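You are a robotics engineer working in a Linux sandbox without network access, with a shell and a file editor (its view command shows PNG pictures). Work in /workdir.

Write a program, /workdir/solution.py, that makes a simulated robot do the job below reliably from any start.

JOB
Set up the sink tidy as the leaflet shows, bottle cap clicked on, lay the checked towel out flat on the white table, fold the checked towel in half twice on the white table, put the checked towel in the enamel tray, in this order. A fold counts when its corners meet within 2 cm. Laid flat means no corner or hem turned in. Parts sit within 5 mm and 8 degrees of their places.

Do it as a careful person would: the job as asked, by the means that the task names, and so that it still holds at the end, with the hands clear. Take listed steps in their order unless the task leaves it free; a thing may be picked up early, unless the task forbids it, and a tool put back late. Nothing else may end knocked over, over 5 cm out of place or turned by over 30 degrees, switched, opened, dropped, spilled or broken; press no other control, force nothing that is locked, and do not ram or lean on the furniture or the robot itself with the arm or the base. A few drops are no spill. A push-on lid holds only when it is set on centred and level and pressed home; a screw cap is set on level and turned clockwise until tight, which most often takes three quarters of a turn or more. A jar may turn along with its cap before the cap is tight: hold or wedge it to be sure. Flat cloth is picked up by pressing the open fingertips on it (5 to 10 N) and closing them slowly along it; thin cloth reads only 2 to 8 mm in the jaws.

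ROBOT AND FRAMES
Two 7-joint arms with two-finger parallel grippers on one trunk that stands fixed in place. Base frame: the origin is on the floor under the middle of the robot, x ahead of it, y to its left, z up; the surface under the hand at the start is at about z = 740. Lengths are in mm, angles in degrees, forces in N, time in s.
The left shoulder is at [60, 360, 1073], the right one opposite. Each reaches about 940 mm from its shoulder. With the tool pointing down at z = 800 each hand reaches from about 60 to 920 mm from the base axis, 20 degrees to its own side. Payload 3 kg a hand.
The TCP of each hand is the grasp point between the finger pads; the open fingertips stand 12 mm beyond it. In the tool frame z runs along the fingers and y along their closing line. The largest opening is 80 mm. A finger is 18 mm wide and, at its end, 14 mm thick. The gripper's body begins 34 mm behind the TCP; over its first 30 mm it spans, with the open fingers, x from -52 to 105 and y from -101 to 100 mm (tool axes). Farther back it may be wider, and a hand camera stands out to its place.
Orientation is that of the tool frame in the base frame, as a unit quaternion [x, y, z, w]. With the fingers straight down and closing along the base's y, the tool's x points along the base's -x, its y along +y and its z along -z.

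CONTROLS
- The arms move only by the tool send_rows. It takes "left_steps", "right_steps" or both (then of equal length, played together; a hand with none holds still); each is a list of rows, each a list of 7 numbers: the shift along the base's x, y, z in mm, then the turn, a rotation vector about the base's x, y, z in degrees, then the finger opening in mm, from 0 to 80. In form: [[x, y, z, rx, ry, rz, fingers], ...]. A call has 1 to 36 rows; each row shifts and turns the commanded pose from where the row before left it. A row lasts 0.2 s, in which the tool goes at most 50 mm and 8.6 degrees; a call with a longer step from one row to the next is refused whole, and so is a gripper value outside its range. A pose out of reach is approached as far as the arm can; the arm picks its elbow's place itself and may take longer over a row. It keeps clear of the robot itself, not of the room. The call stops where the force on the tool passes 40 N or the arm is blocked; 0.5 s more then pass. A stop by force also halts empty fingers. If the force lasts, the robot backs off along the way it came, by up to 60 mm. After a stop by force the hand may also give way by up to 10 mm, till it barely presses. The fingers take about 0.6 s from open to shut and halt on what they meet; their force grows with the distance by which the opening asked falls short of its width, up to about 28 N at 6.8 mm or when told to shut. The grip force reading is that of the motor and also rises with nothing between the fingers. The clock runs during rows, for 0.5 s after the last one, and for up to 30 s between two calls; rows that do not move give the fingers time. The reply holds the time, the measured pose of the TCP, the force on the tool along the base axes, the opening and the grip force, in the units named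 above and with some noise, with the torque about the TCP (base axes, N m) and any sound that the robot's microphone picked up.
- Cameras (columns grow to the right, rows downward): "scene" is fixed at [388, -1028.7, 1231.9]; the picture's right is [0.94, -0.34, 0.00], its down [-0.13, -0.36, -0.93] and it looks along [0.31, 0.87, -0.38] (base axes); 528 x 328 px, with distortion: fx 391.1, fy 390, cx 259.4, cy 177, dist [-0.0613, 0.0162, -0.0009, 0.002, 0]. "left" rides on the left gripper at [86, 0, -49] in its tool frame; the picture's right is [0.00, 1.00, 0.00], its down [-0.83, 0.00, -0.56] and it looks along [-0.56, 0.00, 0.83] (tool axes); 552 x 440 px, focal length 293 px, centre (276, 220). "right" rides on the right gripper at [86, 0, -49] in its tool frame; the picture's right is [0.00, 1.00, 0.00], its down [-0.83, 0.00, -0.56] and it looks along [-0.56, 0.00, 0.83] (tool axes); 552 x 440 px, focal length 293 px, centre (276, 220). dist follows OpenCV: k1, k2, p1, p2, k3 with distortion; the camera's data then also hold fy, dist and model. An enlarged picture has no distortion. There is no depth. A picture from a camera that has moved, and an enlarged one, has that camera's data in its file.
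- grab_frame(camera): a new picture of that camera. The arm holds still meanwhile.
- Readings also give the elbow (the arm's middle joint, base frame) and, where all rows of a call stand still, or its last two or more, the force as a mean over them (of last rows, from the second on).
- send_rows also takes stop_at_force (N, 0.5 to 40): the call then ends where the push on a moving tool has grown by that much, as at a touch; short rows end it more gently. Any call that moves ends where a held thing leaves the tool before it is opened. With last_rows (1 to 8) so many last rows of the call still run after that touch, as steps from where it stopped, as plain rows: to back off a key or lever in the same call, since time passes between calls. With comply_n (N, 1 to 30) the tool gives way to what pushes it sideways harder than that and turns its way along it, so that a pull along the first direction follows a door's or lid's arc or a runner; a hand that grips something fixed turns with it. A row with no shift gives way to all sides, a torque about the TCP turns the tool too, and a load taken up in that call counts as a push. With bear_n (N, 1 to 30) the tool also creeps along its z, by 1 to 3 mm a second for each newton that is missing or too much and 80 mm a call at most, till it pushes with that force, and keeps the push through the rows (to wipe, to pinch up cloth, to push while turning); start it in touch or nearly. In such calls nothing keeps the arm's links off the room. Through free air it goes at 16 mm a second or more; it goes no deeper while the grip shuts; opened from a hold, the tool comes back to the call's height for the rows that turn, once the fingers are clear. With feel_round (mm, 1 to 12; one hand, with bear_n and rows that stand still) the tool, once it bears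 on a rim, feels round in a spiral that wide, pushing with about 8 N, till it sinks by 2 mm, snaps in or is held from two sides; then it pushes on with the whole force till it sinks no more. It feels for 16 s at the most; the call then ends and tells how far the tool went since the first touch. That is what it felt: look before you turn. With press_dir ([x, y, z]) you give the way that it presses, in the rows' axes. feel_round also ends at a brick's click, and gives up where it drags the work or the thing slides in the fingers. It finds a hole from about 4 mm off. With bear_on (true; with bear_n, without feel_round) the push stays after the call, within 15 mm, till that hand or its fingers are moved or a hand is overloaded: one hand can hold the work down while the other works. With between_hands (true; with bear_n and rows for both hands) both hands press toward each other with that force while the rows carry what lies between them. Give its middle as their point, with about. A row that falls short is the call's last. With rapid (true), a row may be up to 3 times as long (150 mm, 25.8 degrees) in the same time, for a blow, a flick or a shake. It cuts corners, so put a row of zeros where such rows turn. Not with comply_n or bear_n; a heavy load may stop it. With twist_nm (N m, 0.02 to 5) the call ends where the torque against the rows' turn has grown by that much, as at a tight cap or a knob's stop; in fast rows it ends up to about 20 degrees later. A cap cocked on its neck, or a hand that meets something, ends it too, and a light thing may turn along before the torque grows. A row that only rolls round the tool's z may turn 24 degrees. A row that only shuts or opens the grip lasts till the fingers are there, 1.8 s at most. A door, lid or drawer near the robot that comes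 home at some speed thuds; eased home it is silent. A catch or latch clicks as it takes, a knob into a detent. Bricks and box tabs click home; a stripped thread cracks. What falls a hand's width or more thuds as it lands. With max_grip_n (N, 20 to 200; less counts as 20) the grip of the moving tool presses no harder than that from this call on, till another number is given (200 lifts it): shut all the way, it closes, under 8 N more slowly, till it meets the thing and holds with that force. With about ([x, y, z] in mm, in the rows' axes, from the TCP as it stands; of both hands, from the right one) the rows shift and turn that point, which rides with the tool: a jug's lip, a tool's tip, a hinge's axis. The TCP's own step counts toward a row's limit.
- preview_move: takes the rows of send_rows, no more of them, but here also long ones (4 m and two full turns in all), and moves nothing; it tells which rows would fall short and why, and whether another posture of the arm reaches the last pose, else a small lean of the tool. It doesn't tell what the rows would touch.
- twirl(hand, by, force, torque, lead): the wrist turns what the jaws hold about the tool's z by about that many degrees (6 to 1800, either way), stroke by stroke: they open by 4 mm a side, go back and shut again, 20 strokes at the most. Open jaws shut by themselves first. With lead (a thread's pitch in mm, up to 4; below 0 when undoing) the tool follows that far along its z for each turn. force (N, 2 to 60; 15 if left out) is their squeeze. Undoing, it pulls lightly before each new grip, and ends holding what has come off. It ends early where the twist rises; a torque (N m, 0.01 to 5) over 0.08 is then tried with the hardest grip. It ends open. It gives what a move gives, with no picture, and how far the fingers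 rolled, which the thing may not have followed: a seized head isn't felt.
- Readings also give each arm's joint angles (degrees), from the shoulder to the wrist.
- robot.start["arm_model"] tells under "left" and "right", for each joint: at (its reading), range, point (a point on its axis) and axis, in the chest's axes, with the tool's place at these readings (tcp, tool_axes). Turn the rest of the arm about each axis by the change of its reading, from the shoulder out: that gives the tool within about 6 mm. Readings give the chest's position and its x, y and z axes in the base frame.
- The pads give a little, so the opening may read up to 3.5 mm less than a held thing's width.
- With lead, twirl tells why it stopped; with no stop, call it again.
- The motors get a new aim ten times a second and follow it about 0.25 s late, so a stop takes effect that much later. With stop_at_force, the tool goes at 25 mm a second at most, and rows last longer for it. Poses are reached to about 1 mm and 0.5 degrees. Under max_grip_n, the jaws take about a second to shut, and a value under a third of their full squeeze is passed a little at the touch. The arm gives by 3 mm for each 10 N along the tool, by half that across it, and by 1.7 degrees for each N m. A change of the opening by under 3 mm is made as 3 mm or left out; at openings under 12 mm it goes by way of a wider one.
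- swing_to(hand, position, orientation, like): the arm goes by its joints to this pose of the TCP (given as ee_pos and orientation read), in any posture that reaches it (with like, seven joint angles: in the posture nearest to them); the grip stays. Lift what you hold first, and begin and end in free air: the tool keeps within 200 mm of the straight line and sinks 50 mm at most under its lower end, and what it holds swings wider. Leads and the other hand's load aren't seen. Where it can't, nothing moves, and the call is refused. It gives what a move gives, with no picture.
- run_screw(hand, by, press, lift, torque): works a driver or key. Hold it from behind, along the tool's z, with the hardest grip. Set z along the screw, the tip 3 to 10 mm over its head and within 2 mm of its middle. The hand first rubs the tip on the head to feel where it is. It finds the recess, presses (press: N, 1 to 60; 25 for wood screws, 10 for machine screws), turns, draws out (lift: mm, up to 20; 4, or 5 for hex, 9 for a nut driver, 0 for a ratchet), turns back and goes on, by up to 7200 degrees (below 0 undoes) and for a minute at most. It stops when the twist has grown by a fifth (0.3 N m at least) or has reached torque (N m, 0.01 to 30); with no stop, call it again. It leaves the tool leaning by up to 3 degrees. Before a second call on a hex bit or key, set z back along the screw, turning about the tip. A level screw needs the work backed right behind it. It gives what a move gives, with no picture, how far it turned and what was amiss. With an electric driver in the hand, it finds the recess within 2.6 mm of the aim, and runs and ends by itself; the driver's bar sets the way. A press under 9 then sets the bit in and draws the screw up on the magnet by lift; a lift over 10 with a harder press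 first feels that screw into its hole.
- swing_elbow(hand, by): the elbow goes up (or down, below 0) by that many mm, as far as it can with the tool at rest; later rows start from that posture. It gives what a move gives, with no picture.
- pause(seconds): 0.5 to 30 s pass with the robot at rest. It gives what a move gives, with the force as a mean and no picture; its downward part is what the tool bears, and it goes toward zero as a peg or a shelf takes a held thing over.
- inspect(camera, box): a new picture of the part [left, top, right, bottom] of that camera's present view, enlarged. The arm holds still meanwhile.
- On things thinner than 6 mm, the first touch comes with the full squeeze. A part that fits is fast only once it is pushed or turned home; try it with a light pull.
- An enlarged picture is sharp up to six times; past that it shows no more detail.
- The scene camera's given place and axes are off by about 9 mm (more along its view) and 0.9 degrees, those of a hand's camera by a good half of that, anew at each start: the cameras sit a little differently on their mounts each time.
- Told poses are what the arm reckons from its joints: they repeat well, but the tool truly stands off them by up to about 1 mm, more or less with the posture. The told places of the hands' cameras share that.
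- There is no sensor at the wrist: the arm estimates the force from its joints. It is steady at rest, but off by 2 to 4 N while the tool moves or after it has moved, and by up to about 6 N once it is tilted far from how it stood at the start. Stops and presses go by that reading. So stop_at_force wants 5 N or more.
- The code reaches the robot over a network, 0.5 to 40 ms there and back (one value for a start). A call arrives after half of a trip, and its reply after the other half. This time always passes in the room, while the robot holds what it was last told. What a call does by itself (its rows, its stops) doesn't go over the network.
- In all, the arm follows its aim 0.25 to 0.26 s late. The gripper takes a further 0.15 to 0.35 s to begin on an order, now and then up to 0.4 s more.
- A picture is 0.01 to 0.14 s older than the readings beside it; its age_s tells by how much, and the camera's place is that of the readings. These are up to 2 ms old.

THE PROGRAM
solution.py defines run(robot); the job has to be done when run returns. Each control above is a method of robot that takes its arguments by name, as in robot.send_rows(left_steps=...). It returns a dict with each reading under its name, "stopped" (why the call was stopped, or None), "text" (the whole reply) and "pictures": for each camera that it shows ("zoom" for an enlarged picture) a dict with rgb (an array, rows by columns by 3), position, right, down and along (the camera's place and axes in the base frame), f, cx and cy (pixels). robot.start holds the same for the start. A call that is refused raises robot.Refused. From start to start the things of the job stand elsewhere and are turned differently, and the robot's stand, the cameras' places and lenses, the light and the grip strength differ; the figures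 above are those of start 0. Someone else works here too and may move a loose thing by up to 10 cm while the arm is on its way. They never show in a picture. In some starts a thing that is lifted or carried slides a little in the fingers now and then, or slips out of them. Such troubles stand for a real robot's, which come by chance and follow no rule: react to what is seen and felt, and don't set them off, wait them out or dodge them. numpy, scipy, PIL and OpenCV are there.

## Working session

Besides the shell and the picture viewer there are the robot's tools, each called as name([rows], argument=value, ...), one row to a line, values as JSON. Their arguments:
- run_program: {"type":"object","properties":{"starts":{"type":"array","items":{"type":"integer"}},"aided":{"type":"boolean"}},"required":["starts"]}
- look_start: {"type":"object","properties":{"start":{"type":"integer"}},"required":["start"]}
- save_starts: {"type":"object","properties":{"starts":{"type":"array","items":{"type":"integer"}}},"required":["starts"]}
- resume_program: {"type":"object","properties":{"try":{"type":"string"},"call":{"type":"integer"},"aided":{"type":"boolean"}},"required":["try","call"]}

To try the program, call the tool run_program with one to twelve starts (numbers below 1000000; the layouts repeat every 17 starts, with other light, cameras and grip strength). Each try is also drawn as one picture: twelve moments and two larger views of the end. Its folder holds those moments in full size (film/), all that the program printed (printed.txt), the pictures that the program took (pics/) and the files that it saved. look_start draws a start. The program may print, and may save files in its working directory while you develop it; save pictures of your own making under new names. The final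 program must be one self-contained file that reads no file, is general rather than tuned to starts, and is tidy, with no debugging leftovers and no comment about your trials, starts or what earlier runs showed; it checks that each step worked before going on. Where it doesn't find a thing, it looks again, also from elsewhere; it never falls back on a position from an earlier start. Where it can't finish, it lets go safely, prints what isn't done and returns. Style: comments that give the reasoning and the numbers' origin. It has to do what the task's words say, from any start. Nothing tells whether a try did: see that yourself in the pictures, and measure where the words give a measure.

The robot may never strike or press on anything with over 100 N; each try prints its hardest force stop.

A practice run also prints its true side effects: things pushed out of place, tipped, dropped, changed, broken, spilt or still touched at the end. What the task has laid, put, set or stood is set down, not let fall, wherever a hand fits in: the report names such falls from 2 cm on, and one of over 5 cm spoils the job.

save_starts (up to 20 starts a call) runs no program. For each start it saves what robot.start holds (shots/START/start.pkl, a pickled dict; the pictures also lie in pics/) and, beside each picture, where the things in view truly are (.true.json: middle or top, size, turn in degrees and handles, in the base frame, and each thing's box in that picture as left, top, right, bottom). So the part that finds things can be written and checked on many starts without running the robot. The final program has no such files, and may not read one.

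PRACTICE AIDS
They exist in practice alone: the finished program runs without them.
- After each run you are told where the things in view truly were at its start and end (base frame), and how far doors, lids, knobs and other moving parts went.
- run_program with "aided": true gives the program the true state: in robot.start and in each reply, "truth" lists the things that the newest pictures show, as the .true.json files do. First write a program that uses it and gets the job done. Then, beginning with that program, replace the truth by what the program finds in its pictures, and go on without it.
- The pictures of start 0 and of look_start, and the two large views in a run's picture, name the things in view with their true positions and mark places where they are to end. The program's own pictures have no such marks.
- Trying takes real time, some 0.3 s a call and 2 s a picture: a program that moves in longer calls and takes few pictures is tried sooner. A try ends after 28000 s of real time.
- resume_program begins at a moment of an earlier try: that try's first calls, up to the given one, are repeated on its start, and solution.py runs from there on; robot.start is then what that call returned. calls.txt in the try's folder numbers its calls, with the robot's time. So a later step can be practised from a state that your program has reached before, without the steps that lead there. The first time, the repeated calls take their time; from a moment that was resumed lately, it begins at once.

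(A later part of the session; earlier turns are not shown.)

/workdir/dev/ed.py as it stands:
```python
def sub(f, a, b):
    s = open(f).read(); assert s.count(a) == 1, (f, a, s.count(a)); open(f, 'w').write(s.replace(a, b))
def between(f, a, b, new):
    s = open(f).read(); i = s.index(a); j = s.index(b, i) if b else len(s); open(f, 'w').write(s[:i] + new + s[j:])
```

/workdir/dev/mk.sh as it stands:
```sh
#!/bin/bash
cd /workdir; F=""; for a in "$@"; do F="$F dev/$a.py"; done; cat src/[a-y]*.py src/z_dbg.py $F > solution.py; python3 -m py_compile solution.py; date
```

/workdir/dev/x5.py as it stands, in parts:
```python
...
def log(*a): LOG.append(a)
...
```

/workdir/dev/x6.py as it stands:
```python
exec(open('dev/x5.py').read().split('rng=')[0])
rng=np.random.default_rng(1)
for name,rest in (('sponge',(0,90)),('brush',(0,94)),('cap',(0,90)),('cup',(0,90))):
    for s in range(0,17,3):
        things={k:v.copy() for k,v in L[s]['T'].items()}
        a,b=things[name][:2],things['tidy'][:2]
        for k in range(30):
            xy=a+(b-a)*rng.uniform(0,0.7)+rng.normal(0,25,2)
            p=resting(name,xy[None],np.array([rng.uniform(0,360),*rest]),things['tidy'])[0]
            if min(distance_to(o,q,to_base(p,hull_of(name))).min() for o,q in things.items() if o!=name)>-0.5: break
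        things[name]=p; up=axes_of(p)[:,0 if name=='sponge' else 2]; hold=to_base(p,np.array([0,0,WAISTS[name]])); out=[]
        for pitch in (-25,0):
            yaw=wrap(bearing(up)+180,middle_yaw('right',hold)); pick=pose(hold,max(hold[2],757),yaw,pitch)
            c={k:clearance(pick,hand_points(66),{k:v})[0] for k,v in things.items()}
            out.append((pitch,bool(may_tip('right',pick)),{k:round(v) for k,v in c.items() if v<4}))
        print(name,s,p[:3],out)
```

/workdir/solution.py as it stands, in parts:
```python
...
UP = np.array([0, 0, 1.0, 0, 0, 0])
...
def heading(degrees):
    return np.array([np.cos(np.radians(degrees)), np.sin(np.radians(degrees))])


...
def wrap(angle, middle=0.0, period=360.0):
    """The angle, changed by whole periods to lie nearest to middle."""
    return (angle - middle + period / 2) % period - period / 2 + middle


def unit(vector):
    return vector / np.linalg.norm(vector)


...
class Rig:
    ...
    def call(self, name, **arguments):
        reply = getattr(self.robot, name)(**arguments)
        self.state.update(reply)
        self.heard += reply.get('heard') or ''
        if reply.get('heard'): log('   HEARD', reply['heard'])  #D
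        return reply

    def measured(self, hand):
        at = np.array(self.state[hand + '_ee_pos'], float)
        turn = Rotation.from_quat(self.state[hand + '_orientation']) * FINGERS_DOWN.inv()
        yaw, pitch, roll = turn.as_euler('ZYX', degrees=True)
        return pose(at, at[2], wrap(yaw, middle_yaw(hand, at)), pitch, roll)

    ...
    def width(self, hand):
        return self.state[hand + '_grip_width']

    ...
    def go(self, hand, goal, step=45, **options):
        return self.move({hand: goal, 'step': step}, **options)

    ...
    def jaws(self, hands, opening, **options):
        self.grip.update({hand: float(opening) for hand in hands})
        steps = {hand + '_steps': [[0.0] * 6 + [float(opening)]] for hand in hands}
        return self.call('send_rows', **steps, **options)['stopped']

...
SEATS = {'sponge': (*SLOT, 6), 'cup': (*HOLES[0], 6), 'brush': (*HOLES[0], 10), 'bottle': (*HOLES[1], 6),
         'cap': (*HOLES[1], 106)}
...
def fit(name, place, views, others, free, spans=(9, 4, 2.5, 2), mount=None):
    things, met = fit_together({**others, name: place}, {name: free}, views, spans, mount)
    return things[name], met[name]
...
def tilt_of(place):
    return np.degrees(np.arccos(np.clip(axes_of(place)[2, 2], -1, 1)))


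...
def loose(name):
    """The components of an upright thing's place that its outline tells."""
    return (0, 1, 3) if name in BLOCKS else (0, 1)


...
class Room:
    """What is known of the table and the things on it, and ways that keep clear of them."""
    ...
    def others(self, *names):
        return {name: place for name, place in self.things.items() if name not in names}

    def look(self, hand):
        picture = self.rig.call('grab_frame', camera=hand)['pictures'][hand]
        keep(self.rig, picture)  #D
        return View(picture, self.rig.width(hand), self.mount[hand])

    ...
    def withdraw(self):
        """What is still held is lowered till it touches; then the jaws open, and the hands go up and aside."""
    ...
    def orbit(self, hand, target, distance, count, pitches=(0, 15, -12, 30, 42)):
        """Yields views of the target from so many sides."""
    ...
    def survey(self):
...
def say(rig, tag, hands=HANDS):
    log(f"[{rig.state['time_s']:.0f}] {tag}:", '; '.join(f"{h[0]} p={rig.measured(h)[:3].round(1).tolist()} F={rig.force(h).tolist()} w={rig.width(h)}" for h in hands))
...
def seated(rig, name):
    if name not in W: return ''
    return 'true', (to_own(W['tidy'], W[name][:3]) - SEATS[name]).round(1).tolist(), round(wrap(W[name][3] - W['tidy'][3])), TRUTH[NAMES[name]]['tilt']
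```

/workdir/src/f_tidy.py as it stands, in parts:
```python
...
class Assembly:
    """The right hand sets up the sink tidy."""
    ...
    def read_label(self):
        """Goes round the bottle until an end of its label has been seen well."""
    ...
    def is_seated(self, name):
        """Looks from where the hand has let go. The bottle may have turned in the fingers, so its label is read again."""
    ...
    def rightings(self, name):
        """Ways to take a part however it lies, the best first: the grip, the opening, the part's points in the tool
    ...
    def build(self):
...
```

```bash
cd /workdir; cat > tmp/ed2.py <<'E'
exec(open('dev/ed.py').read())
f='src/f_tidy.py'
between(f,'    def is_seated(','    def rightings(','''    def is_seated(self, name):
        """Looks from where the hand has let go. The sponge can stick with one end up, which shows only from the side.
        The bottle may have turned in the fingers, so its label is read again."""
        room, seat = self.room, self.seat(name)
        if name == 'sponge':
            views, free = list(room.orbit('right', seat[:3] + [0, 0, 40], 210, 4)), (0, 1, 2, 3, 4)
        else:
            views, free = [room.look('right')], loose(name)
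        place, met = fit(name, room.things[name], views, room.others(name), free)
        log('   SEATED', name, (place - seat)[:5].round(1).tolist(), round(met, 2), seated(self.rig, name))  #D
        # Once a part is down in its hole it cannot be farther off than the play; the brush has 5 mm in its cup.
        if met < 0.35 or np.linalg.norm((place - seat)[:3]) > {'sponge': 9, 'brush': 8}.get(name, 5) or tilt_of(place) > 7:
            return False
        return name != 'bottle' or not self.read_label() or abs(wrap(room.things[name][3] - seat[3])) < 7

''')
E
python3 tmp/ed2.py
cat > dev/drop.py <<'E'
def run(robot):
    room = Room(robot)
    rng = np.random.default_rng(int(robot.start['pictures']['scene']['rgb'].sum()) % 100000)
    drops = {n for n in SEATS if rng.random() < 0.42}
    bad = rng.random() < 0.3
    log('DROPS', drops, bad); print(sorted(drops), bad, end=' ')
    A = Assembly(room); rig = room.rig
    carry0, insert0 = A.carry, A.insert
    def carry(name, load, goal):
        if name in drops:
            drops.discard(name)
            s = rig.aim['right']; mid = s + (goal - s) * rng.uniform(0.15, 0.6); mid[2] = s[2] + rng.uniform(35, 75)
            carry0(name, load, mid)
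            w = rig.width('right')
            rig.call('send_rows', right_steps=[[*map(float, 12 * unit((goal - s)[:2])), 0, 0, 0, 0, min(w + 8, 80)]] * 3)
            rig.aim['right'] = rig.measured('right')
            rig.go('right', rig.aim['right'] + 60 * UP); rig.jaws(['right'], 0)
            log('  DROPPED', name)
            return False
        return carry0(name, load, goal)
    state = {'bad': bad}
    def insert(name, goal):
        if name == 'sponge' and state['bad']:
            state['bad'] = False
            rig.go('right', goal + np.r_[6 * heading(goal[3]), 12, 0, 0, 0], 5); log('  BAD SEAT')
            return True
        return insert0(name, goal)
    A.carry, A.insert = carry, insert
    try:
        room.survey()
        A.build()
        say(room.rig, 'built'); print([seated(room.rig, n)[1:] for n in SEATS])
    except (GiveUp, robot.Refused) as trouble:
        print('GAVE UP', trouble); log('GAVE UP', trouble)
    room.withdraw()
E
dev/mk.sh drop
cat > dev/undef.py <<'E'
import ast,builtins,sys
src=open(sys.argv[1] if len(sys.argv)>1 else 'solution.py').read(); t=ast.parse(src)
D=set(dir(builtins))
for n in ast.walk(t):
    if isinstance(n,(ast.FunctionDef,ast.ClassDef)): D.add(n.name)
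    elif isinstance(n,ast.Name) and isinstance(n.ctx,ast.Store): D.add(n.id)
    elif isinstance(n,ast.arg): D.add(n.arg)
    elif isinstance(n,ast.alias): D.add((n.asname or n.name).split('.')[0])
    elif isinstance(n,ast.ExceptHandler) and n.name: D.add(n.name)
U={n.id for n in ast.walk(t) if isinstance(n,ast.Name) and isinstance(n.ctx,ast.Load)}
At={n.attr for n in ast.walk(t) if isinstance(n,ast.Attribute) and isinstance(n.ctx,ast.Load)}
print('undefined',U-D)
print('unused',[n.name for n in ast.walk(t) if isinstance(n,(ast.FunctionDef,ast.ClassDef)) and n.name not in U|At],[n.id for b in t.body if isinstance(b,ast.Assign) for n in ast.walk(b) if isinstance(n,ast.Name) and isinstance(n.ctx,ast.Store) and n.id not in U])
S={n.attr for n in ast.walk(t) if isinstance(n,ast.Attribute) and isinstance(n.ctx,ast.Store)}
M={n.name for n in ast.walk(t) if isinstance(n,ast.FunctionDef)}
print('unread attrs',S-At); print('self attrs unknown',{n.attr for n in ast.walk(t) if isinstance(n,ast.Attribute) and isinstance(n.value,ast.Name) and n.value.id in('self','rig','room','cloth','towel')}-S-M)
print('long lines',[i+1 for i,l in enumerate(src.split('\n')) if len(l)>120 and not l.endswith('#D')])
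E
python3 dev/undef.py; sed -i 's/WAISTS\[name\]\]/WAISTS[name][0]]/' dev/x6.py; head -30 dev/x5.py
```

```text
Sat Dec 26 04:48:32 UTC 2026
undefined set()
unused ['run', 'run', '__init__', '__init__', 'rays', '__init__', '__init__', '__init__', '__init__'] []
unread attrs {'checks'}
self attrs unknown {'ORIGIN', 'SHAPE'}
long lines [527, 529, 536, 954, 973, 1022, 1063, 1205, 1211, 1669, 1765, 1780, 1795, 1803, 1806, 1813, 1815, 1818, 1833]
import pickle,time,glob
for f in sorted(glob.glob('src/[a-g]*.py')): exec(compile(open(f).read(),f,'exec'))
np.set_printoptions(precision=0,suppress=True,linewidth=170)
LOG=[]
def log(*a): LOG.append(a)
L=pickle.load(open('tmp/layouts.pkl','rb')); print(L[0]['table'], L[0]['F'])
class FR:
    def reaches(s,*a): raise StopIteration
rng=np.random.default_rng(1)
for name,rests in FALLEN.items():
  for rest in rests:
    ok=0;n=0;ex=None;t0=time.time();ms=[]
    for s in range(0,17,2):
        room=Room.__new__(Room); room.things={k:v.copy() for k,v in L[s]['T'].items()}; room.front=L[s]['F']-5; room.right=-610; room.rig=FR()
        a,b=room.things[name][:2],room.things['tidy'][:2]
        for k in range(30):
            xy=a+(b-a)*rng.uniform(0,0.7)+rng.normal(0,25,2)
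            p=resting(name,xy[None],np.array([rng.uniform(0,360),*rest]),room.things['tidy'])[0]
            if min(distance_to(o,q,to_base(p,hull_of(name))).min() for o,q in room.others(name).items())>-0.5: break
        room.things[name]=p; A=Assembly(room); n+=1
        try: A.stand_up(name)
        except StopIteration: ok+=1; ex=LOG[-1]; ms.append('M' if ex[3][4]==ex[4][4] else 'R')
        except GiveUp: pass
    print(name,rest,ok,n,ms,round((time.time()-t0)/n,1),ex and ex[3:5])
```

run_program(starts=[53,54,55,56,57,58,59,60,61,62,63,64], aided=true)

```text
start 53: the program ran to its end; ended at 1097 s after 480 calls; force stops 0; side effects: none; picture: runs/054_start53/film.png
truly, at the start (base frame, mm): sink tidy middle [609.0, -203.0, 756.0], turned 89.0 degrees; dish sponge middle [761.0, -268.0, 769.0], turned 138.0 degrees; brush cup middle [544.0, -384.0, 773.0], turned -134.0 degrees; pot brush middle [626.0, -448.0, 790.0], turned -7.0 degrees; soap bottle middle [770.0, -157.0, 797.0], turned -179.0 degrees; bottle cap middle [458.0, -405.0, 753.0], turned -19.0 degrees; checked towel middle [654.0, 69.0, 753.0], its own corners [[467.0, 23.0, 741.0], [771.0, -95.0, 741.0], [839.0, 110.0, 742.0], [535.0, 234.0, 741.0]], 40% lying open; white table top [775.0, 70.0, 740.0], turned 90.0 degrees; towel tray top [747.0, 500.0, 744.0], turned -79.0 degrees; sink tidy leaflet middle [956.0, -187.0, 873.0], turned -90.0 degrees; enamel tray middle [747.0, 500.0, 754.0], turned -79.0 degrees
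truly, at the end (base frame, mm): sink tidy middle [611.0, -190.0, 756.0], turned 94.0 degrees; dish sponge middle [576.0, -192.0, 775.0], turned 94.0 degrees; brush cup middle [630.0, -227.0, 779.0], turned -88.0 degrees; pot brush middle [629.0, -228.0, 800.0], turned 7.0 degrees; soap bottle middle [624.0, -150.0, 803.0], turned 95.0 degrees; bottle cap middle [477.0, -390.0, 752.0], turned 65.0 degrees; checked towel middle [654.0, 69.0, 753.0], its own corners [[467.0, 23.0, 741.0], [771.0, -95.0, 741.0], [839.0, 110.0, 742.0], [535.0, 234.0, 741.0]], 40% lying open; white table top [775.0, 70.0, 740.0], turned 90.0 degrees; towel tray top [747.0, 500.0, 744.0], turned -79.0 degrees; enamel tray middle [747.0, 500.0, 754.0], turned -79.0 degrees
['cap', 'cup'] True GAVE UP the cap is not in its place

start 54: the program ran to its end; ended at 453 s after 219 calls; force stops 0; side effects: none; picture: runs/054_start54/film.png
truly, at the start (base frame, mm): sink tidy middle [547.0, -189.0, 756.0], turned -180.0 degrees; dish sponge middle [768.0, -227.0, 769.0], turned 130.0 degrees; brush cup middle [463.0, -427.0, 773.0], turned 123.0 degrees; pot brush middle [809.0, -451.0, 790.0], turned 165.0 degrees; soap bottle middle [595.0, -325.0, 797.0], turned 81.0 degrees; bottle cap middle [475.0, -540.0, 753.0], turned -65.0 degrees; checked towel middle [700.0, 41.0, 753.0], its own corners [[542.0, -70.0, 741.0], [868.0, -70.0, 741.0], [861.0, 141.0, 743.0], [530.0, 152.0, 741.0]], 39% lying open; white table top [775.0, 20.0, 740.0], turned 90.0 degrees; towel tray top [685.0, 376.0, 744.0], turned -90.0 degrees; enamel tray middle [685.0, 376.0, 754.0], turned -90.0 degrees
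truly, at the end (base frame, mm): sink tidy middle [547.0, -189.0, 756.0], turned -180.0 degrees; dish sponge middle [548.0, -226.0, 775.0], turned 180.0 degrees; brush cup middle [587.0, -172.0, 779.0], turned -161.0 degrees; pot brush middle [586.0, -173.0, 800.0], turned -175.0 degrees; soap bottle middle [509.0, -173.0, 803.0], turned 179.0 degrees; bottle cap middle [509.0, -173.0, 860.0], turned -14.0 degrees; checked towel middle [700.0, 41.0, 753.0], its own corners [[542.0, -70.0, 741.0], [868.0, -70.0, 741.0], [861.0, 141.0, 743.0], [530.0, 152.0, 741.0]], 39% lying open; white table top [775.0, 20.0, 740.0], turned 90.0 degrees; towel tray top [685.0, 376.0, 744.0], turned -90.0 degrees; enamel tray middle [685.0, 376.0, 754.0], turned -90.0 degrees
['cup'] False [([-1.0, 1.0, 0.0], 0, 0), ([-1.0, -1.0, 0.0], 19, 0), ([0.0, 0.0, 0.0], 5, 0), ([-1.0, -0.0, 0.0], -1, 0), ([-1.0, -0.0, 1.0], 166, 0)]

start 55: the program ran to its end; ended at 599 s after 284 calls; force stops 0; side effects: none; picture: runs/054_start55/film.png
truly, at the start (base frame, mm): sink tidy middle [568.0, -382.0, 756.0], turned -89.0 degrees; dish sponge middle [447.0, -419.0, 769.0], turned 113.0 degrees; brush cup middle [608.0, -208.0, 773.0], turned 59.0 degrees; pot brush middle [591.0, -505.0, 790.0], turned 111.0 degrees; soap bottle middle [777.0, -445.0, 797.0], turned -57.0 degrees; bottle cap middle [786.0, -341.0, 753.0], turned 35.0 degrees; checked towel middle [617.0, 6.0, 753.0], its own corners [[466.0, -114.0, 741.0], [791.0, -97.0, 741.0], [768.0, 119.0, 743.0], [440.0, 108.0, 741.0]], 40% lying open; white table top [775.0, 20.0, 740.0], turned 90.0 degrees; towel tray top [621.0, 330.0, 744.0], turned -92.0 degrees; enamel tray middle [621.0, 330.0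, 754.0], turned -92.0 degrees
truly, at the end (base frame, mm): sink tidy middle [568.0, -382.0, 756.0], turned -89.0 degrees; dish sponge middle [605.0, -383.0, 775.0], turned -89.0 degrees; brush cup middle [550.0, -343.0, 779.0], turned 50.0 degrees; pot brush middle [551.0, -345.0, 800.0], turned 138.0 degrees; soap bottle middle [553.0, -422.0, 803.0], turned -84.0 degrees; bottle cap middle [553.0, -422.0, 860.0], turned 33.0 degrees; checked towel middle [617.0, 6.0, 753.0], its own corners [[466.0, -114.0, 741.0], [791.0, -97.0, 741.0], [768.0, 119.0, 743.0], [440.0, 108.0, 741.0]], 40% lying open; white table top [775.0, 20.0, 740.0], turned 90.0 degrees; towel tray top [621.0, 330.0, 744.0], turned -92.0 degrees; enamel tray middle [621.0, 330.0, 754.0], turned -92.0 degrees
['bottle', 'brush'] True [([1.6, 1.0, 0.0], 0, 0), ([-0.3, -1.3, 0.0], 139, 0), ([1.7, -0.4, 0.0], -133, 0), ([0.7, 0.3, 0.0], 5, 0), ([0.7, 0.3, 1.0], 122, 0)]

start 56: the program ran to its end; ended at 849 s after 328 calls; force stops 0; side effects: none; picture: runs/054_start56/film.png
truly, at the start (base frame, mm): sink tidy middle [578.0, -408.0, 756.0], turned -125.0 degrees; dish sponge middle [714.0, -125.0, 769.0], turned -78.0 degrees; brush cup middle [398.0, -261.0, 773.0], turned -160.0 degrees; pot brush middle [499.0, -164.0, 790.0], turned -48.0 degrees; soap bottle middle [594.0, -224.0, 797.0], turned 150.0 degrees; bottle cap middle [346.0, -396.0, 753.0], turned 93.0 degrees; checked towel middle [568.0, 117.0, 753.0], its own corners [[387.0, 52.0, 741.0], [702.0, -34.0, 741.0], [747.0, 177.0, 747.0], [433.0, 268.0, 741.0]], 39% lying open; white table top [675.0, 70.0, 740.0], turned 90.0 degrees; towel tray top [567.0, 452.0, 744.0], turned -97.0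 degrees; enamel tray middle [567.0, 452.0, 754.0], turned -97.0 degrees; sink tidy leaflet middle [869.0, -265.0, 873.0], turned -87.0 degrees
truly, at the end (base frame, mm): sink tidy middle [578.0, -408.0, 756.0], turned -125.0 degrees; dish sponge middle [722.0, -219.0, 751.0], turned -97.0 degrees; brush cup middle [398.0, -261.0, 773.0], turned -160.0 degrees; pot brush middle [499.0, -164.0, 790.0], turned -48.0 degrees; soap bottle middle [585.0, -223.0, 797.0], turned 146.0 degrees; bottle cap middle [346.0, -396.0, 753.0], turned 93.0 degrees; checked towel middle [568.0, 117.0, 753.0], its own corners [[387.0, 52.0, 741.0], [702.0, -34.0, 741.0], [747.0, 177.0, 747.0], [433.0, 268.0, 741.0]], 39% lying open; white table top [675.0, 70.0, 740.0], turned 90.0 degrees; towel tray top [567.0, 452.0, 744.0], turned -97.0 degrees; enamel tray middle [567.0, 452.0, 754.0], turned -97.0 degrees
['bottle', 'brush', 'cap', 'cup', 'sponge'] True GAVE UP the sponge is not in its place

start 57: the program ran to its end; ended at 416 s after 205 calls; force stops 0; side effects: none; picture: runs/054_start57/film.png
truly, at the start (base frame, mm): sink tidy middle [513.0, -355.0, 756.0], turned 58.0 degrees; dish sponge middle [580.0, -150.0, 769.0], turned -112.0 degrees; brush cup middle [467.0, -193.0, 773.0], turned 142.0 degrees; pot brush middle [305.0, -273.0, 790.0], turned 16.0 degrees; soap bottle middle [678.0, -315.0, 797.0], turned 2.0 degrees; bottle cap middle [367.0, -187.0, 753.0], turned -106.0 degrees; checked towel middle [499.0, 157.0, 751.0], its own corners [[341.0, 42.0, 741.0], [667.0, 41.0, 741.0], [658.0, 255.0, 741.0], [327.0, 261.0, 741.0]], 43% lying open; white table top [625.0, 70.0, 740.0], turned 90.0 degrees; towel tray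 top [478.0, 461.0, 744.0], turned -69.0 degrees; enamel tray middle [478.0, 461.0, 754.0], turned -69.0 degrees; sink tidy leaflet middle [842.0, -181.0, 873.0], turned -84.0 degrees
truly, at the end (base frame, mm): sink tidy middle [513.0, -355.0, 756.0], turned 58.0 degrees; dish sponge middle [483.0, -334.0, 775.0], turned 58.0 degrees; brush cup middle [506.0, -395.0, 779.0], turned -145.0 degrees; pot brush middle [508.0, -396.0, 800.0], turned -16.0 degrees; soap bottle middle [547.0, -329.0, 803.0], turned 59.0 degrees; bottle cap middle [547.0, -329.0, 860.0], turned -128.0 degrees; checked towel middle [499.0, 157.0, 751.0], its own corners [[341.0, 42.0, 741.0], [667.0, 41.0, 741.0], [658.0, 255.0, 741.0], [327.0, 261.0, 741.0]], 43% lying open; white table top [625.0, 70.0, 740.0], turned 90.0 degrees; towel tray top [478.0, 461.0, 744.0], turned -69.0 degrees; enamel tray middle [478.0, 461.0, 754.0], turned -69.0 degrees
['cup'] True [([1.9, 0.6, -0.0], 0, 0), ([1.4, 0.7, -0.0], 157, 0), ([1.6, -1.5, -0.0], -74, 0), ([1.1, 0.9, -0.0], 1, 0), ([1.1, 0.9, 1.0], 174, 0)]

start 58: the program ran to its end; ended at 278 s after 163 calls; force stops 0; side effects: none; picture: runs/054_start58/film.png
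truly, at the start (base frame, mm): sink tidy middle [502.0, -379.0, 756.0], turned -31.0 degrees; dish sponge middle [674.0, -426.0, 769.0], turned 11.0 degrees; brush cup middle [532.0, -203.0, 773.0], turned -119.0 degrees; pot brush middle [433.0, -514.0, 790.0], turned 130.0 degrees; soap bottle middle [699.0, -209.0, 797.0], turned -104.0 degrees; bottle cap middle [743.0, -335.0, 753.0], turned -171.0 degrees; checked towel middle [579.0, 33.0, 753.0], its own corners [[400.0, -35.0, 741.0], [715.0, -116.0, 741.0], [758.0, 95.0, 746.0], [443.0, 183.0, 741.0]], 39% lying open; white table top [725.0, 20.0, 740.0], turned 90.0 degrees; towel tray top [568.0, 336.0, 744.0], turned -77.0 degrees; enamel tray middle [568.0, 336.0, 754.0], turned -77.0 degrees
truly, at the end (base frame, mm): sink tidy middle [502.0, -378.0, 756.0], turned -31.0 degrees; dish sponge middle [520.0, -346.0, 775.0], turned -31.0 degrees; brush cup middle [460.0, -372.0, 779.0], turned -130.0 degrees; pot brush middle [461.0, -372.0, 800.0], turned 149.0 degrees; soap bottle middle [527.0, -411.0, 803.0], turned -33.0 degrees; bottle cap middle [527.0, -411.0, 860.0], turned 172.0 degrees; checked towel middle [579.0, 33.0, 753.0], its own corners [[400.0, -35.0, 741.0], [715.0, -116.0, 741.0], [758.0, 95.0, 746.0], [443.0, 183.0, 741.0]], 39% lying open; white table top [725.0, 20.0, 740.0], turned 90.0 degrees; towel tray top [568.0, 336.0, 744.0], turned -77.0 degrees; enamel tray middle [568.0, 336.0, 754.0], turned -77.0 degrees
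['sponge'] False [([-1.1, 0.7, -0.0], 0, 0), ([-0.1, -0.5, -0.0], -99, 0), ([0.8, 0.0, -0.0], -180, 0), ([-0.6, 0.6, -0.0], -2, 0), ([-0.6, 0.6, 1.0], -157, 0)]

start 59: the program ran to its end; ended at 805 s after 388 calls; force stops 0; side effects: none; picture: runs/054_start59/film.png
truly, at the start (base frame, mm): sink tidy middle [617.0, -421.0, 756.0], turned -65.0 degrees; dish sponge middle [449.0, -502.0, 769.0], turned -77.0 degrees; brush cup middle [755.0, -194.0, 773.0], turned 9.0 degrees; pot brush middle [554.0, -262.0, 790.0], turned 135.0 degrees; soap bottle middle [860.0, -477.0, 797.0], turned -78.0 degrees; bottle cap middle [667.0, -173.0, 753.0], turned -171.0 degrees; checked towel middle [640.0, 93.0, 753.0], its own corners [[465.0, 13.0, 741.0], [785.0, -46.0, 741.0], [815.0, 166.0, 743.0], [493.0, 235.0, 741.0]], 39% lying open; white table top [775.0, 20.0, 740.0], turned 90.0 degrees; towel tray top [657.0, 356.0, 744.0], turned -101.0 degrees; enamel tray middle [657.0, 356.0, 754.0], turned -101.0 degrees; sink tidy leaflet middle [950.0, -204.0, 873.0], turned -86.0 degrees
truly, at the end (base frame, mm): sink tidy middle [627.0, -427.0, 756.0], turned -52.0 degrees; dish sponge middle [656.0, -404.0, 775.0], turned -52.0 degrees; brush cup middle [591.0, -406.0, 779.0], turned -38.0 degrees; pot brush middle [591.0, -408.0, 800.0], turned 113.0 degrees; soap bottle middle [639.0, -468.0, 803.0], turned -49.0 degrees; bottle cap middle [639.0, -468.0, 860.0], turned 146.0 degrees; checked towel middle [640.0, 93.0, 753.0], its own corners [[465.0, 13.0, 741.0], [785.0, -46.0, 741.0], [815.0, 166.0, 743.0], [493.0, 235.0, 741.0]], 39% lying open; white table top [775.0, 20.0, 740.0], turned 90.0 degrees; towel tray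 top [657.0, 356.0, 744.0], turned -101.0 degrees; enamel tray middle [657.0, 356.0, 754.0], turned -101.0 degrees
['cap', 'cup'] True [([-0.3, 1.0, 0.0], 0, 0), ([0.3, 0.6, 0.0], 14, 0), ([1.9, -0.7, 0.0], 165, 0), ([0.7, 0.2, 0.0], 3, 0), ([0.7, 0.2, 1.0], -162, 0)]

start 60: the program ran to its end; ended at 717 s after 277 calls; force stops 1, the hardest at 40 N; side effects: none; picture: runs/054_start60/film.png
truly, at the start (base frame, mm): sink tidy middle [607.0, -199.0, 756.0], turned 22.0 degrees; dish sponge middle [711.0, -361.0, 769.0], turned 92.0 degrees; brush cup middle [454.0, -204.0, 773.0], turned 21.0 degrees; pot brush middle [613.0, -357.0, 790.0], turned 174.0 degrees; soap bottle middle [570.0, -459.0, 797.0], turned 115.0 degrees; bottle cap middle [339.0, -458.0, 753.0], turned 97.0 degrees; checked towel middle [565.0, 65.0, 753.0], its own corners [[374.0, 39.0, 741.0], [664.0, -111.0, 741.0], [754.0, 87.0, 743.0], [465.0, 242.0, 741.0]], 39% lying open; white table top [675.0, 20.0, 740.0], turned 90.0 degrees; towel tray top [630.0, 354.0, 744.0], turned -98.0 degrees; enamel tray middle [630.0, 354.0, 754.0], turned -98.0 degrees; sink tidy leaflet middle [891.0, -318.0, 873.0], turned -80.0 degrees
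truly, at the end (base frame, mm): sink tidy middle [607.0, -199.0, 756.0], turned 22.0 degrees; dish sponge middle [704.0, -490.0, 782.0], turned 6.0 degrees; brush cup middle [454.0, -204.0, 773.0], turned 21.0 degrees; pot brush middle [465.0, -355.0, 790.0], turned 167.0 degrees; soap bottle middle [570.0, -459.0, 797.0], turned 115.0 degrees; bottle cap middle [339.0, -458.0, 753.0], turned 97.0 degrees; checked towel middle [565.0, 65.0, 753.0], its own corners [[374.0, 39.0, 741.0], [664.0, -111.0, 741.0], [754.0, 87.0, 743.0], [465.0, 242.0, 741.0]], 39% lying open; white table top [675.0, 20.0, 740.0], turned 90.0 degrees; towel tray top [630.0, 354.0, 744.0], turned -98.0 degrees; enamel tray middle [630.0, 354.0, 754.0], turned -98.0 degrees
['cap', 'sponge'] False GAVE UP the sponge is not in its place

start 61: the program ran to its end; ended at 904 s after 378 calls; force stops 3, the hardest at 44 N; side effects: none; picture: runs/054_start61/film.png
truly, at the start (base frame, mm): sink tidy middle [581.0, -275.0, 756.0], turned 75.0 degrees; dish sponge middle [733.0, -298.0, 769.0], turned -147.0 degrees; brush cup middle [833.0, -188.0, 773.0], turned 158.0 degrees; pot brush middle [667.0, -513.0, 790.0], turned 166.0 degrees; soap bottle middle [564.0, -446.0, 797.0], turned -83.0 degrees; bottle cap middle [598.0, -522.0, 753.0], turned 57.0 degrees; checked towel middle [678.0, 27.0, 753.0], its own corners [[527.0, -92.0, 741.0], [852.0, -75.0, 741.0], [831.0, 138.0, 742.0], [501.0, 128.0, 741.0]], 40% lying open; white table top [825.0, 20.0, 740.0], turned 90.0 degrees; towel tray top [690.0, 390.0, 744.0], turned -78.0 degrees; enamel tray middle [690.0, 390.0, 754.0], turned -78.0 degrees
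truly, at the end (base frame, mm): sink tidy middle [581.0, -275.0, 756.0], turned 75.0 degrees; dish sponge middle [546.0, -265.0, 775.0], turned 75.0 degrees; brush cup middle [585.0, -316.0, 779.0], turned 115.0 degrees; pot brush middle [585.0, -316.0, 800.0], turned 149.0 degrees; soap bottle middle [785.0, -342.0, 767.0], turned -35.0 degrees; bottle cap middle [598.0, -522.0, 753.0], turned 57.0 degrees; checked towel middle [678.0, 27.0, 753.0], its own corners [[527.0, -92.0, 741.0], [852.0, -75.0, 741.0], [831.0, 138.0, 742.0], [501.0, 128.0, 741.0]], 40% lying open; white table top [825.0, 20.0, 740.0], turned 90.0 degrees; towel tray top [690.0, 390.0, 744.0], turned -78.0 degrees; enamel tray middle [690.0, 390.0, 754.0], turned -78.0 degrees
['bottle', 'brush', 'cap'] False GAVE UP the bottle is not in its place

start 62: the program ran to its end; ended at 447 s after 178 calls; force stops 0; side effects: none; picture: runs/054_start62/film.png
truly, at the start (base frame, mm): sink tidy middle [556.0, -380.0, 756.0], turned -90.0 degrees; dish sponge middle [619.0, -236.0, 769.0], turned 80.0 degrees; brush cup middle [526.0, -233.0, 773.0], turned -110.0 degrees; pot brush middle [516.0, -545.0, 790.0], turned 99.0 degrees; soap bottle middle [441.0, -412.0, 797.0], turned 74.0 degrees; bottle cap middle [587.0, -508.0, 753.0], turned -112.0 degrees; checked towel middle [628.0, 12.0, 753.0], its own corners [[480.0, -111.0, 741.0], [805.0, -85.0, 741.0], [780.0, 127.0, 742.0], [449.0, 109.0, 741.0]], 40% lying open; white table top [725.0, 20.0, 740.0], turned 90.0 degrees; towel tray top [669.0, 431.0, 744.0], turned -73.0 degrees; enamel tray middle [669.0, 431.0, 754.0], turned -73.0 degrees
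truly, at the end (base frame, mm): sink tidy middle [556.0, -380.0, 756.0], turned -90.0 degrees; dish sponge middle [589.0, -252.0, 751.0], turned 42.0 degrees; brush cup middle [425.0, -218.0, 773.0], turned -158.0 degrees; pot brush middle [516.0, -545.0, 790.0], turned 99.0 degrees; soap bottle middle [441.0, -412.0, 797.0], turned 74.0 degrees; bottle cap middle [587.0, -508.0, 753.0], turned -112.0 degrees; checked towel middle [628.0, 12.0, 753.0], its own corners [[480.0, -111.0, 741.0], [805.0, -85.0, 741.0], [780.0, 127.0, 742.0], [449.0, 109.0, 741.0]], 40% lying open; white table top [725.0, 20.0, 740.0], turned 90.0 degrees; towel tray top [669.0, 431.0, 744.0], turned -73.0 degrees; enamel tray middle [669.0, 431.0, 754.0], turned -73.0 degrees
['bottle', 'brush', 'cup', 'sponge'] False GAVE UP the sponge is not to be found

start 63: the program ran to its end; ended at 1327 s after 556 calls; force stops 0; side effects: none; picture: runs/054_start63/film.png
truly, at the start (base frame, mm): sink tidy middle [569.0, -488.0, 756.0], turned 111.0 degrees; dish sponge middle [574.0, -193.0, 769.0], turned 39.0 degrees; brush cup middle [502.0, -340.0, 773.0], turned 87.0 degrees; pot brush middle [410.0, -201.0, 790.0], turned -48.0 degrees; soap bottle middle [622.0, -300.0, 797.0], turned -16.0 degrees; bottle cap middle [409.0, -362.0, 753.0], turned 29.0 degrees; checked towel middle [635.0, 89.0, 753.0], its own corners [[447.0, 47.0, 741.0], [748.0, -78.0, 741.0], [820.0, 126.0, 743.0], [520.0, 257.0, 741.0]], 40% lying open; white table top [725.0, 20.0, 740.0], turned 90.0 degrees; towel tray top [602.0, 428.0, 744.0], turned -72.0 degrees; sink tidy leaflet middle [916.0, -248.0, 873.0], turned -93.0 degrees
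truly, at the end (base frame, mm): sink tidy middle [569.0, -489.0, 756.0], turned 111.0 degrees; dish sponge middle [537.0, -499.0, 775.0], turned 111.0 degrees; brush cup middle [599.0, -520.0, 779.0], turned 91.0 degrees; pot brush middle [598.0, -520.0, 800.0], turned -78.0 degrees; soap bottle middle [571.0, -446.0, 803.0], turned 109.0 degrees; bottle cap middle [454.0, -304.0, 752.0], turned -177.0 degrees; checked towel middle [635.0, 89.0, 753.0], its own corners [[447.0, 47.0, 741.0], [748.0, -78.0, 741.0], [820.0, 126.0, 743.0], [520.0, 257.0, 741.0]], 40% lying open; white table top [725.0, 20.0, 740.0], turned 90.0 degrees; towel tray top [602.0, 428.0, 744.0], turned -72.0 degrees; enamel tray middle [602.0, 428.0, 754.0], turned -72.0 degrees
['brush', 'cap', 'sponge'] False GAVE UP the cap is not in its place

start 64: the program ran to its end; ended at 394 s after 215 calls; force stops 0; side effects: none; picture: runs/054_start64/film.png
truly, at the start (base frame, mm): sink tidy middle [422.0, -391.0, 756.0], turned -86.0 degrees; dish sponge middle [533.0, -274.0, 769.0], turned -12.0 degrees; brush cup middle [565.0, -406.0, 773.0], turned 86.0 degrees; pot brush middle [330.0, -244.0, 790.0], turned -163.0 degrees; soap bottle middle [418.0, -130.0, 797.0], turned 108.0 degrees; bottle cap middle [294.0, -412.0, 753.0], turned -125.0 degrees; checked towel middle [533.0, 78.0, 753.0], its own corners [[353.0, 10.0, 741.0], [668.0, -71.0, 741.0], [711.0, 141.0, 742.0], [395.0, 227.0, 741.0]], 39% lying open; white table top [625.0, 70.0, 740.0], turned 90.0 degrees; towel tray top [565.0, 404.0, 744.0], turned -69.0 degrees; sink tidy leaflet middle [820.0, -266.0, 873.0], turned -98.0 degrees; enamel tray middle [565.0, 404.0, 754.0],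 turned -69.0 degrees
truly, at the end (base frame, mm): sink tidy middle [421.0, -391.0, 756.0], turned -86.0 degrees; dish sponge middle [458.0, -388.0, 775.0], turned -86.0 degrees; brush cup middle [403.0, -352.0, 779.0], turned 92.0 degrees; pot brush middle [403.0, -353.0, 800.0], turned 177.0 degrees; soap bottle middle [408.0, -430.0, 803.0], turned -87.0 degrees; bottle cap middle [408.0, -430.0, 860.0], turned -123.0 degrees; checked towel middle [533.0, 78.0, 753.0], its own corners [[353.0, 10.0, 741.0], [668.0, -71.0, 741.0], [711.0, 141.0, 742.0], [395.0, 227.0, 741.0]], 39% lying open; white table top [625.0, 70.0, 740.0], turned 90.0 degrees; towel tray top [565.0, 404.0, 744.0], turned -69.0 degrees; enamel tray middle [565.0, 404.0, 754.0], turned -69.0 degrees; sink tidy leaflet middle [820.0, -266.0, 873.0], turned -98.0 degrees
['brush', 'cup'] False [([-0.4, 1.1, -0.0], 0, 0), ([-1.2, 0.8, -0.0], 178, 0), ([-0.2, 0.7, -0.0], -97, 0), ([-1.0, 0.3, -0.0], -1, 0), ([-1.0, 0.3, 1.0], -37, 0)]
```

```bash
cd /workdir; for s in 53 63; do echo "== $s"; sed -n '/DROPPED cap/,$p' runs/054_start$s/log.txt | grep -v "trim\|  off" | cut -c1-210 | head -48; done
```

```text
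== 53
  DROPPED cap
   confirm tidy [0.3, 0.3, 0.1] 0.97 0.44
    cap 1.76 [510, -250, 761, 89, 9, -156] 1.75 [510, -249, 761, 0, 23, 170] 1.75 [509, -248, 762, -60, -4, 151]
    cap 1.66 [500, -250, 761, 46, -38, 145] 1.65 [508, -249, 763, -92, -12, 164] 1.65 [500, -250, 761, 86, -1, 131]
   err cap [0.7, -0.4, 0.0] rest [-38.05239203 145.02103789] true 132
  stand cap [500.0, -250.0, 761.0, 46.0, -38.0, 145.0] [507.0, -250.0, 757.0, 12.0, 0.0, 0.0] [476.0, -367.0, 757.0, 12.0, 0.0, 0.0] 89
   preview 10 every row is in reach
[594] gripped: r p=[507.1, -250.3, 757.8] F=[-0.9, -0.2, 0.5] w=30.2
[596] carried: r p=[475.6, -367.3, 773.7] F=[-0.7, -0.3, 1.6] w=30.2
   lowered [ 0.4 -0.4  0.4]
    cap 1.77 [480, -369, 761, -36, 28, 168] 1.76 [474, -368, 762, 115, 6, 157] 1.74 [475, -369, 762, -40, -14, -162]
    cap 1.58 [470, -370, 761, 153, 44, 150] 1.57 [470, -370, 761, 159, 46, 153] 1.55 [479, -368, 761, -90, 0, 156]
   err cap [0.5, -0.2, 0.0] rest [ 43.64996891 149.98752553] true 131
  stand cap [470.0, -370.0, 761.0, 153.0, 44.0, 150.0] [477.0, -368.0, 757.0, 193.0, -10.0, 0.0] [476.0, -367.0, 758.0, 193.0, 52.0, 0.0] 95
   preview 14 right hand would fall short: row 13, 14 (row 13: joint 2, 5 at its end (1 is at the shoulder); short by 19.0 mm and 0.0 degrees; another posture of the arm reaches the last pose)
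  stand cap [470.0, -370.0, 761.0, 153.0, 44.0, 150.0] [477.0, -368.0, 757.0, 13.0, 40.0, 0.0] [476.0, -367.0, 758.0, 13.0, -22.0, 0.0] 95
   preview 10 every row is in reach
[650] gripped: r p=[477.0, -367.7, 757.6] F=[-0.9, -1.8, 1.0] w=28.6
[653] carried: r p=[476.2, -366.3, 774.8] F=[-1.4, 3.0, 2.2] w=28.6
   lowered [0.4 0.  0.9]
    cap 1.81 [499, -364, 761, -38, 24, 168] 1.80 [499, -364, 762, -41, 23, 171] 1.74 [495, -360, 762, -17, -13, 156]
    cap 1.62 [496, -360, 762, -9, 4, 159] 1.60 [496, -360, 762, -91, -19, 173] 1.59 [490, -364, 761, 85, -20, 135]
   err cap [-4.3, -2.8, 0.0] rest [  3.84964501 159.00360388] true 132
  stand cap [496.0, -360.0, 762.0, -9.0, 4.0, 159.0] [495.0, -363.0, 753.0, 71.0, -10.0, 0.0] [476.0, -367.0, 757.0, 131.0, 52.0, 0.0] 90
   preview 13 every row is in reach
[715] gripped: r p=[494.8, -363.0, 753.6] F=[-1.7, 0.4, 0.8] w=30.5
[720] carried: r p=[476.5, -366.3, 773.8] F=[-0.1, 3.0, 2.5] w=30.5
   lowered [ 0.5  0.6 -2.1]
    cap 1.78 [479, -366, 761, -47, 27, 167] 1.76 [472, -366, 761, 207, 30, 187] 1.72 [475, -362, 762, 20, 6, 156]
    cap 1.61 [470, -365, 760, 131, 34, 140] 1.61 [470, -366, 760, -133, 44, -150] 1.57 [479, -365, 761, -108, -3, 155]
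   err cap [1.0, -0.1, 0.0] rest [ 34.30795688 140.18741661] true 131
  stand cap [470.0, -365.0, 760.0, 131.0, 34.0, 140.0] [477.0, -365.0, 757.0, 187.0, -10.0, 0.0] [476.0, -367.0, 758.0, 187.0, 52.0, 0.0] 95
   preview 7 right hand would fall short: row 6, 7 (row 6: joint 2, 5 at its end (1 is at the shoulder); short by 51.0 mm and 1.0 degrees; no clear posture reaches the last pose from here; it does with the tool
  stand cap [470.0, -365.0, 760.0, 131.0, 34.0, 140.0] [477.0, -365.0, 757.0, 7.0, 40.0, 0.0] [476.0, -367.0, 758.0, 7.0, -22.0, 0.0] 95
   preview 12 every row is in reach
[782] gripped: r p=[476.9, -364.2, 755.2] F=[-2.8, -0.4, 0.7] w=28.6
[785] carried: r p=[475.4, -366.7, 772.5] F=[-0.6, 1.1, 1.1] w=28.6
   lowered [-0.3 -0.6  0. ]
    cap 1.81 [496, -366, 762, 5, 22, 189] 1.77 [489, -366, 761, 123, 15, 149] 1.75 [493, -363, 762, 54, 20, 168]
    cap 1.65 [494, -363, 762, 67, 17, -177] 1.63 [487, -366, 761, -184, 48, -188] 1.61 [487, -366, 761, 131, 33, 140]
   err cap [-5.2, -1.8, 0.0] rest [  16.64024585 -176.92055107] true 132
  stand cap [494.0, -363.0, 762.0, 67.0, 17.0, -177.0] [493.0, -366.0, 754.0, 56.0, -10.0, 0.0] [476.0, -367.0, 757.0, 116.0, 52.0, 0.0] 90
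   preview 12 every row is in reach
[848] gripped: r p=[492.5, -365.9, 753.7] F=[-0.9, 0.1, 2.3] w=30.8
[852] carried: r p=[475.4, -367.0, 773.3] F=[-0.5, 2.2, 0.9] w=30.8
   lowered [-1.1 -0.1 -1. ]
    cap 1.74 [478, -369, 761, -132, -16, 153] 1.72 [469, -368, 760, -33, -41, -160] 1.68 [470, -369, 761, 77, -9, 147]
    cap 1.66 [474, -366, 763, 101, 16, -167] 1.64 [468, -368, 762, 122, 32, 140] 1.63 [477, -368, 763, -99, -3, 156]
== 63
  DROPPED cap
   confirm tidy [0.0, -0.1, 0.0] 0.9 0.51
    cap 1.71 [425, -371, 761, -52, 25, -205] 1.71 [425, -372, 761, 50, 20, 206] 1.69 [425, -371, 761, -110, -11, 149]
    cap 1.67 [415, -369, 761, 52, -15, 132] 1.66 [415, -369, 761, 152, 49, -183] 1.66 [423, -370, 763, -104, -11, 162]
   err cap [0.5, 0.0, 0.0] rest [-15.00630264 132.29948742] true 132
  stand cap [415.0, -369.0, 761.0, 52.0, -15.0, 132.0] [421.0, -372.0, 757.0, 155.0, -5.0, 0.0] [456.0, -298.0, 760.0, 155.0, 57.0, 0.0] 91
   preview 7 every row is in reach
[838] gripped: r p=[421.3, -372.0, 756.5] F=[-0.2, 0.1, 1.6] w=28.8
[842] carried: r p=[455.8, -297.8, 775.7] F=[1.2, -1.0, 1.3] w=28.8
   lowered [ 0.4  0.  -0.8]
    cap 1.80 [471, -300, 761, -161, 23, -155] 1.80 [471, -300, 761, -76, -26, 204] 1.79 [477, -301, 762, -67, 1, 154]
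    cap 1.66 [477, -302, 762, -61, 14, 163] 1.63 [469, -299, 761, 116, 43, 150] 1.62 [469, -299, 761, 31, -34, 140]
   err cap [-6.1, 2.8, 0.0] rest [ 13.75091707 162.94089916] true 132
  stand cap [477.0, -302.0, 762.0, -61.0, 14.0, 163.0] [474.0, -301.0, 754.0, -9.0, -10.0, 0.0] [486.0, -298.0, 757.0, 51.0, 52.0, 0.0] 90
   preview 14 every row is in reach
[898] gripped: r p=[473.3, -301.5, 753.5] F=[0.3, 0.0, -0.2] w=30.3
[903] carried: r p=[486.1, -298.6, 773.4] F=[3.7, -1.0, 1.6] w=30.3
   lowered [ 0.3 -0.4  0.9]
    cap 1.79 [486, -292, 762, 179, 19, 162] 1.78 [486, -291, 762, 29, -24, -174] 1.77 [487, -292, 762, 19, -18, 194]
    cap 1.63 [489, -283, 760, 3, 7, 130] 1.63 [489, -283, 760, -70, -48, 163] 1.61 [492, -290, 762, -88, 13, 156]
   err cap [0.4, 0.0, 0.0] rest [  6.85578862 130.00466306] true 132
  stand cap [489.0, -283.0, 760.0, 3.0, 7.0, 130.0] [489.0, -290.0, 757.0, 88.0, -10.0, 0.0] [486.0, -298.0, 758.0, 88.0, 52.0, 0.0] 95
   preview 11 every row is in reach
[960] gripped: r p=[488.7, -289.4, 757.5] F=[0.0, 0.2, 0.9] w=29.1
[963] carried: r p=[485.6, -297.5, 774.5] F=[4.6, 0.4, 3.5] w=29.1
   lowered [ 0.2  1.3 -0.5]
    cap 1.77 [495, -320, 762, 197, 18, 174] 1.76 [498, -316, 762, -22, 5, 156] 1.76 [498, -316, 762, 145, 2, -156]
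    cap 1.59 [500, -312, 760, -74, -38, 143] 1.58 [500, -312, 761, -43, -12, 129] 1.57 [495, -320, 762, 84, -21, 168]
   err cap [0.5, 0.1, 0.0] rest [-38.47379193 143.37422555] true 132
  stand cap [500.0, -312.0, 760.0, -74.0, -38.0, 143.0] [496.0, -318.0, 757.0, 56.0, -10.0, 0.0] [486.0, -298.0, 758.0, 56.0, 52.0, 0.0] 94
   preview 10 every row is in reach
[1024] gripped: r p=[496.2, -317.8, 755.8] F=[-0.2, -0.3, 0.1] w=28.8
[1027] carried: r p=[485.3, -298.0, 773.0] F=[4.4, -1.0, 2.0] w=28.8
   lowered [-0.7  0.  -0.7]
    cap 1.78 [466, -310, 762, 110, -12, 158] 1.75 [468, -304, 761, 15, 12, 150] 1.75 [466, -310, 762, 28, -20, 190]
    cap 1.61 [469, -301, 760, -108, -53, 185] 1.61 [469, -301, 760, 105, 50, -159] 1.57 [467, -309, 762, 84, -20, 172]
   err cap [-0.0, 0.3, 0.0] rest [-52.70038568 185.29613995] true 131
  stand cap [469.0, -301.0, 760.0, -108.0, -53.0, 185.0] [468.0, -308.0, 756.0, 79.0, -10.0, 0.0] [456.0, -298.0, 758.0, 79.0, 52.0, 0.0] 94
   preview 9 every row is in reach
[1086] gripped: r p=[467.7, -308.1, 756.8] F=[0.7, -0.6, -0.5] w=28.5
[1089] carried: r p=[456.1, -298.7, 774.5] F=[3.5, -0.6, 4.0] w=28.5
   lowered [ 0.4 -0.3 -1.1]
    cap 1.74 [452, -318, 762, -59, 6, -162] 1.73 [451, -319, 762, -9, -18, -161] 1.70 [455, -313, 762, -3, 9, 151]
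    cap 1.62 [452, -318, 762, 149, 8, 158] 1.59 [456, -310, 760, -40, -27, 135] 1.57 [452, -318, 762, 144, 5, 157]
   err cap [3.2, 5.7, 0.0] rest [  7.69009151 158.47995004] true 132
  stand cap [452.0, -318.0, 762.0, 149.0, 8.0, 158.0] [455.0, -315.0, 754.0, 41.0, 0.0, 0.0] [456.0, -298.0, 758.0, 41.0, 0.0, 0.0] 94
   preview 9 every row is in reach
[1151] gripped: r p=[455.6, -315.5, 754.1] F=[-0.2, -2.0, 1.6] w=30.6
```

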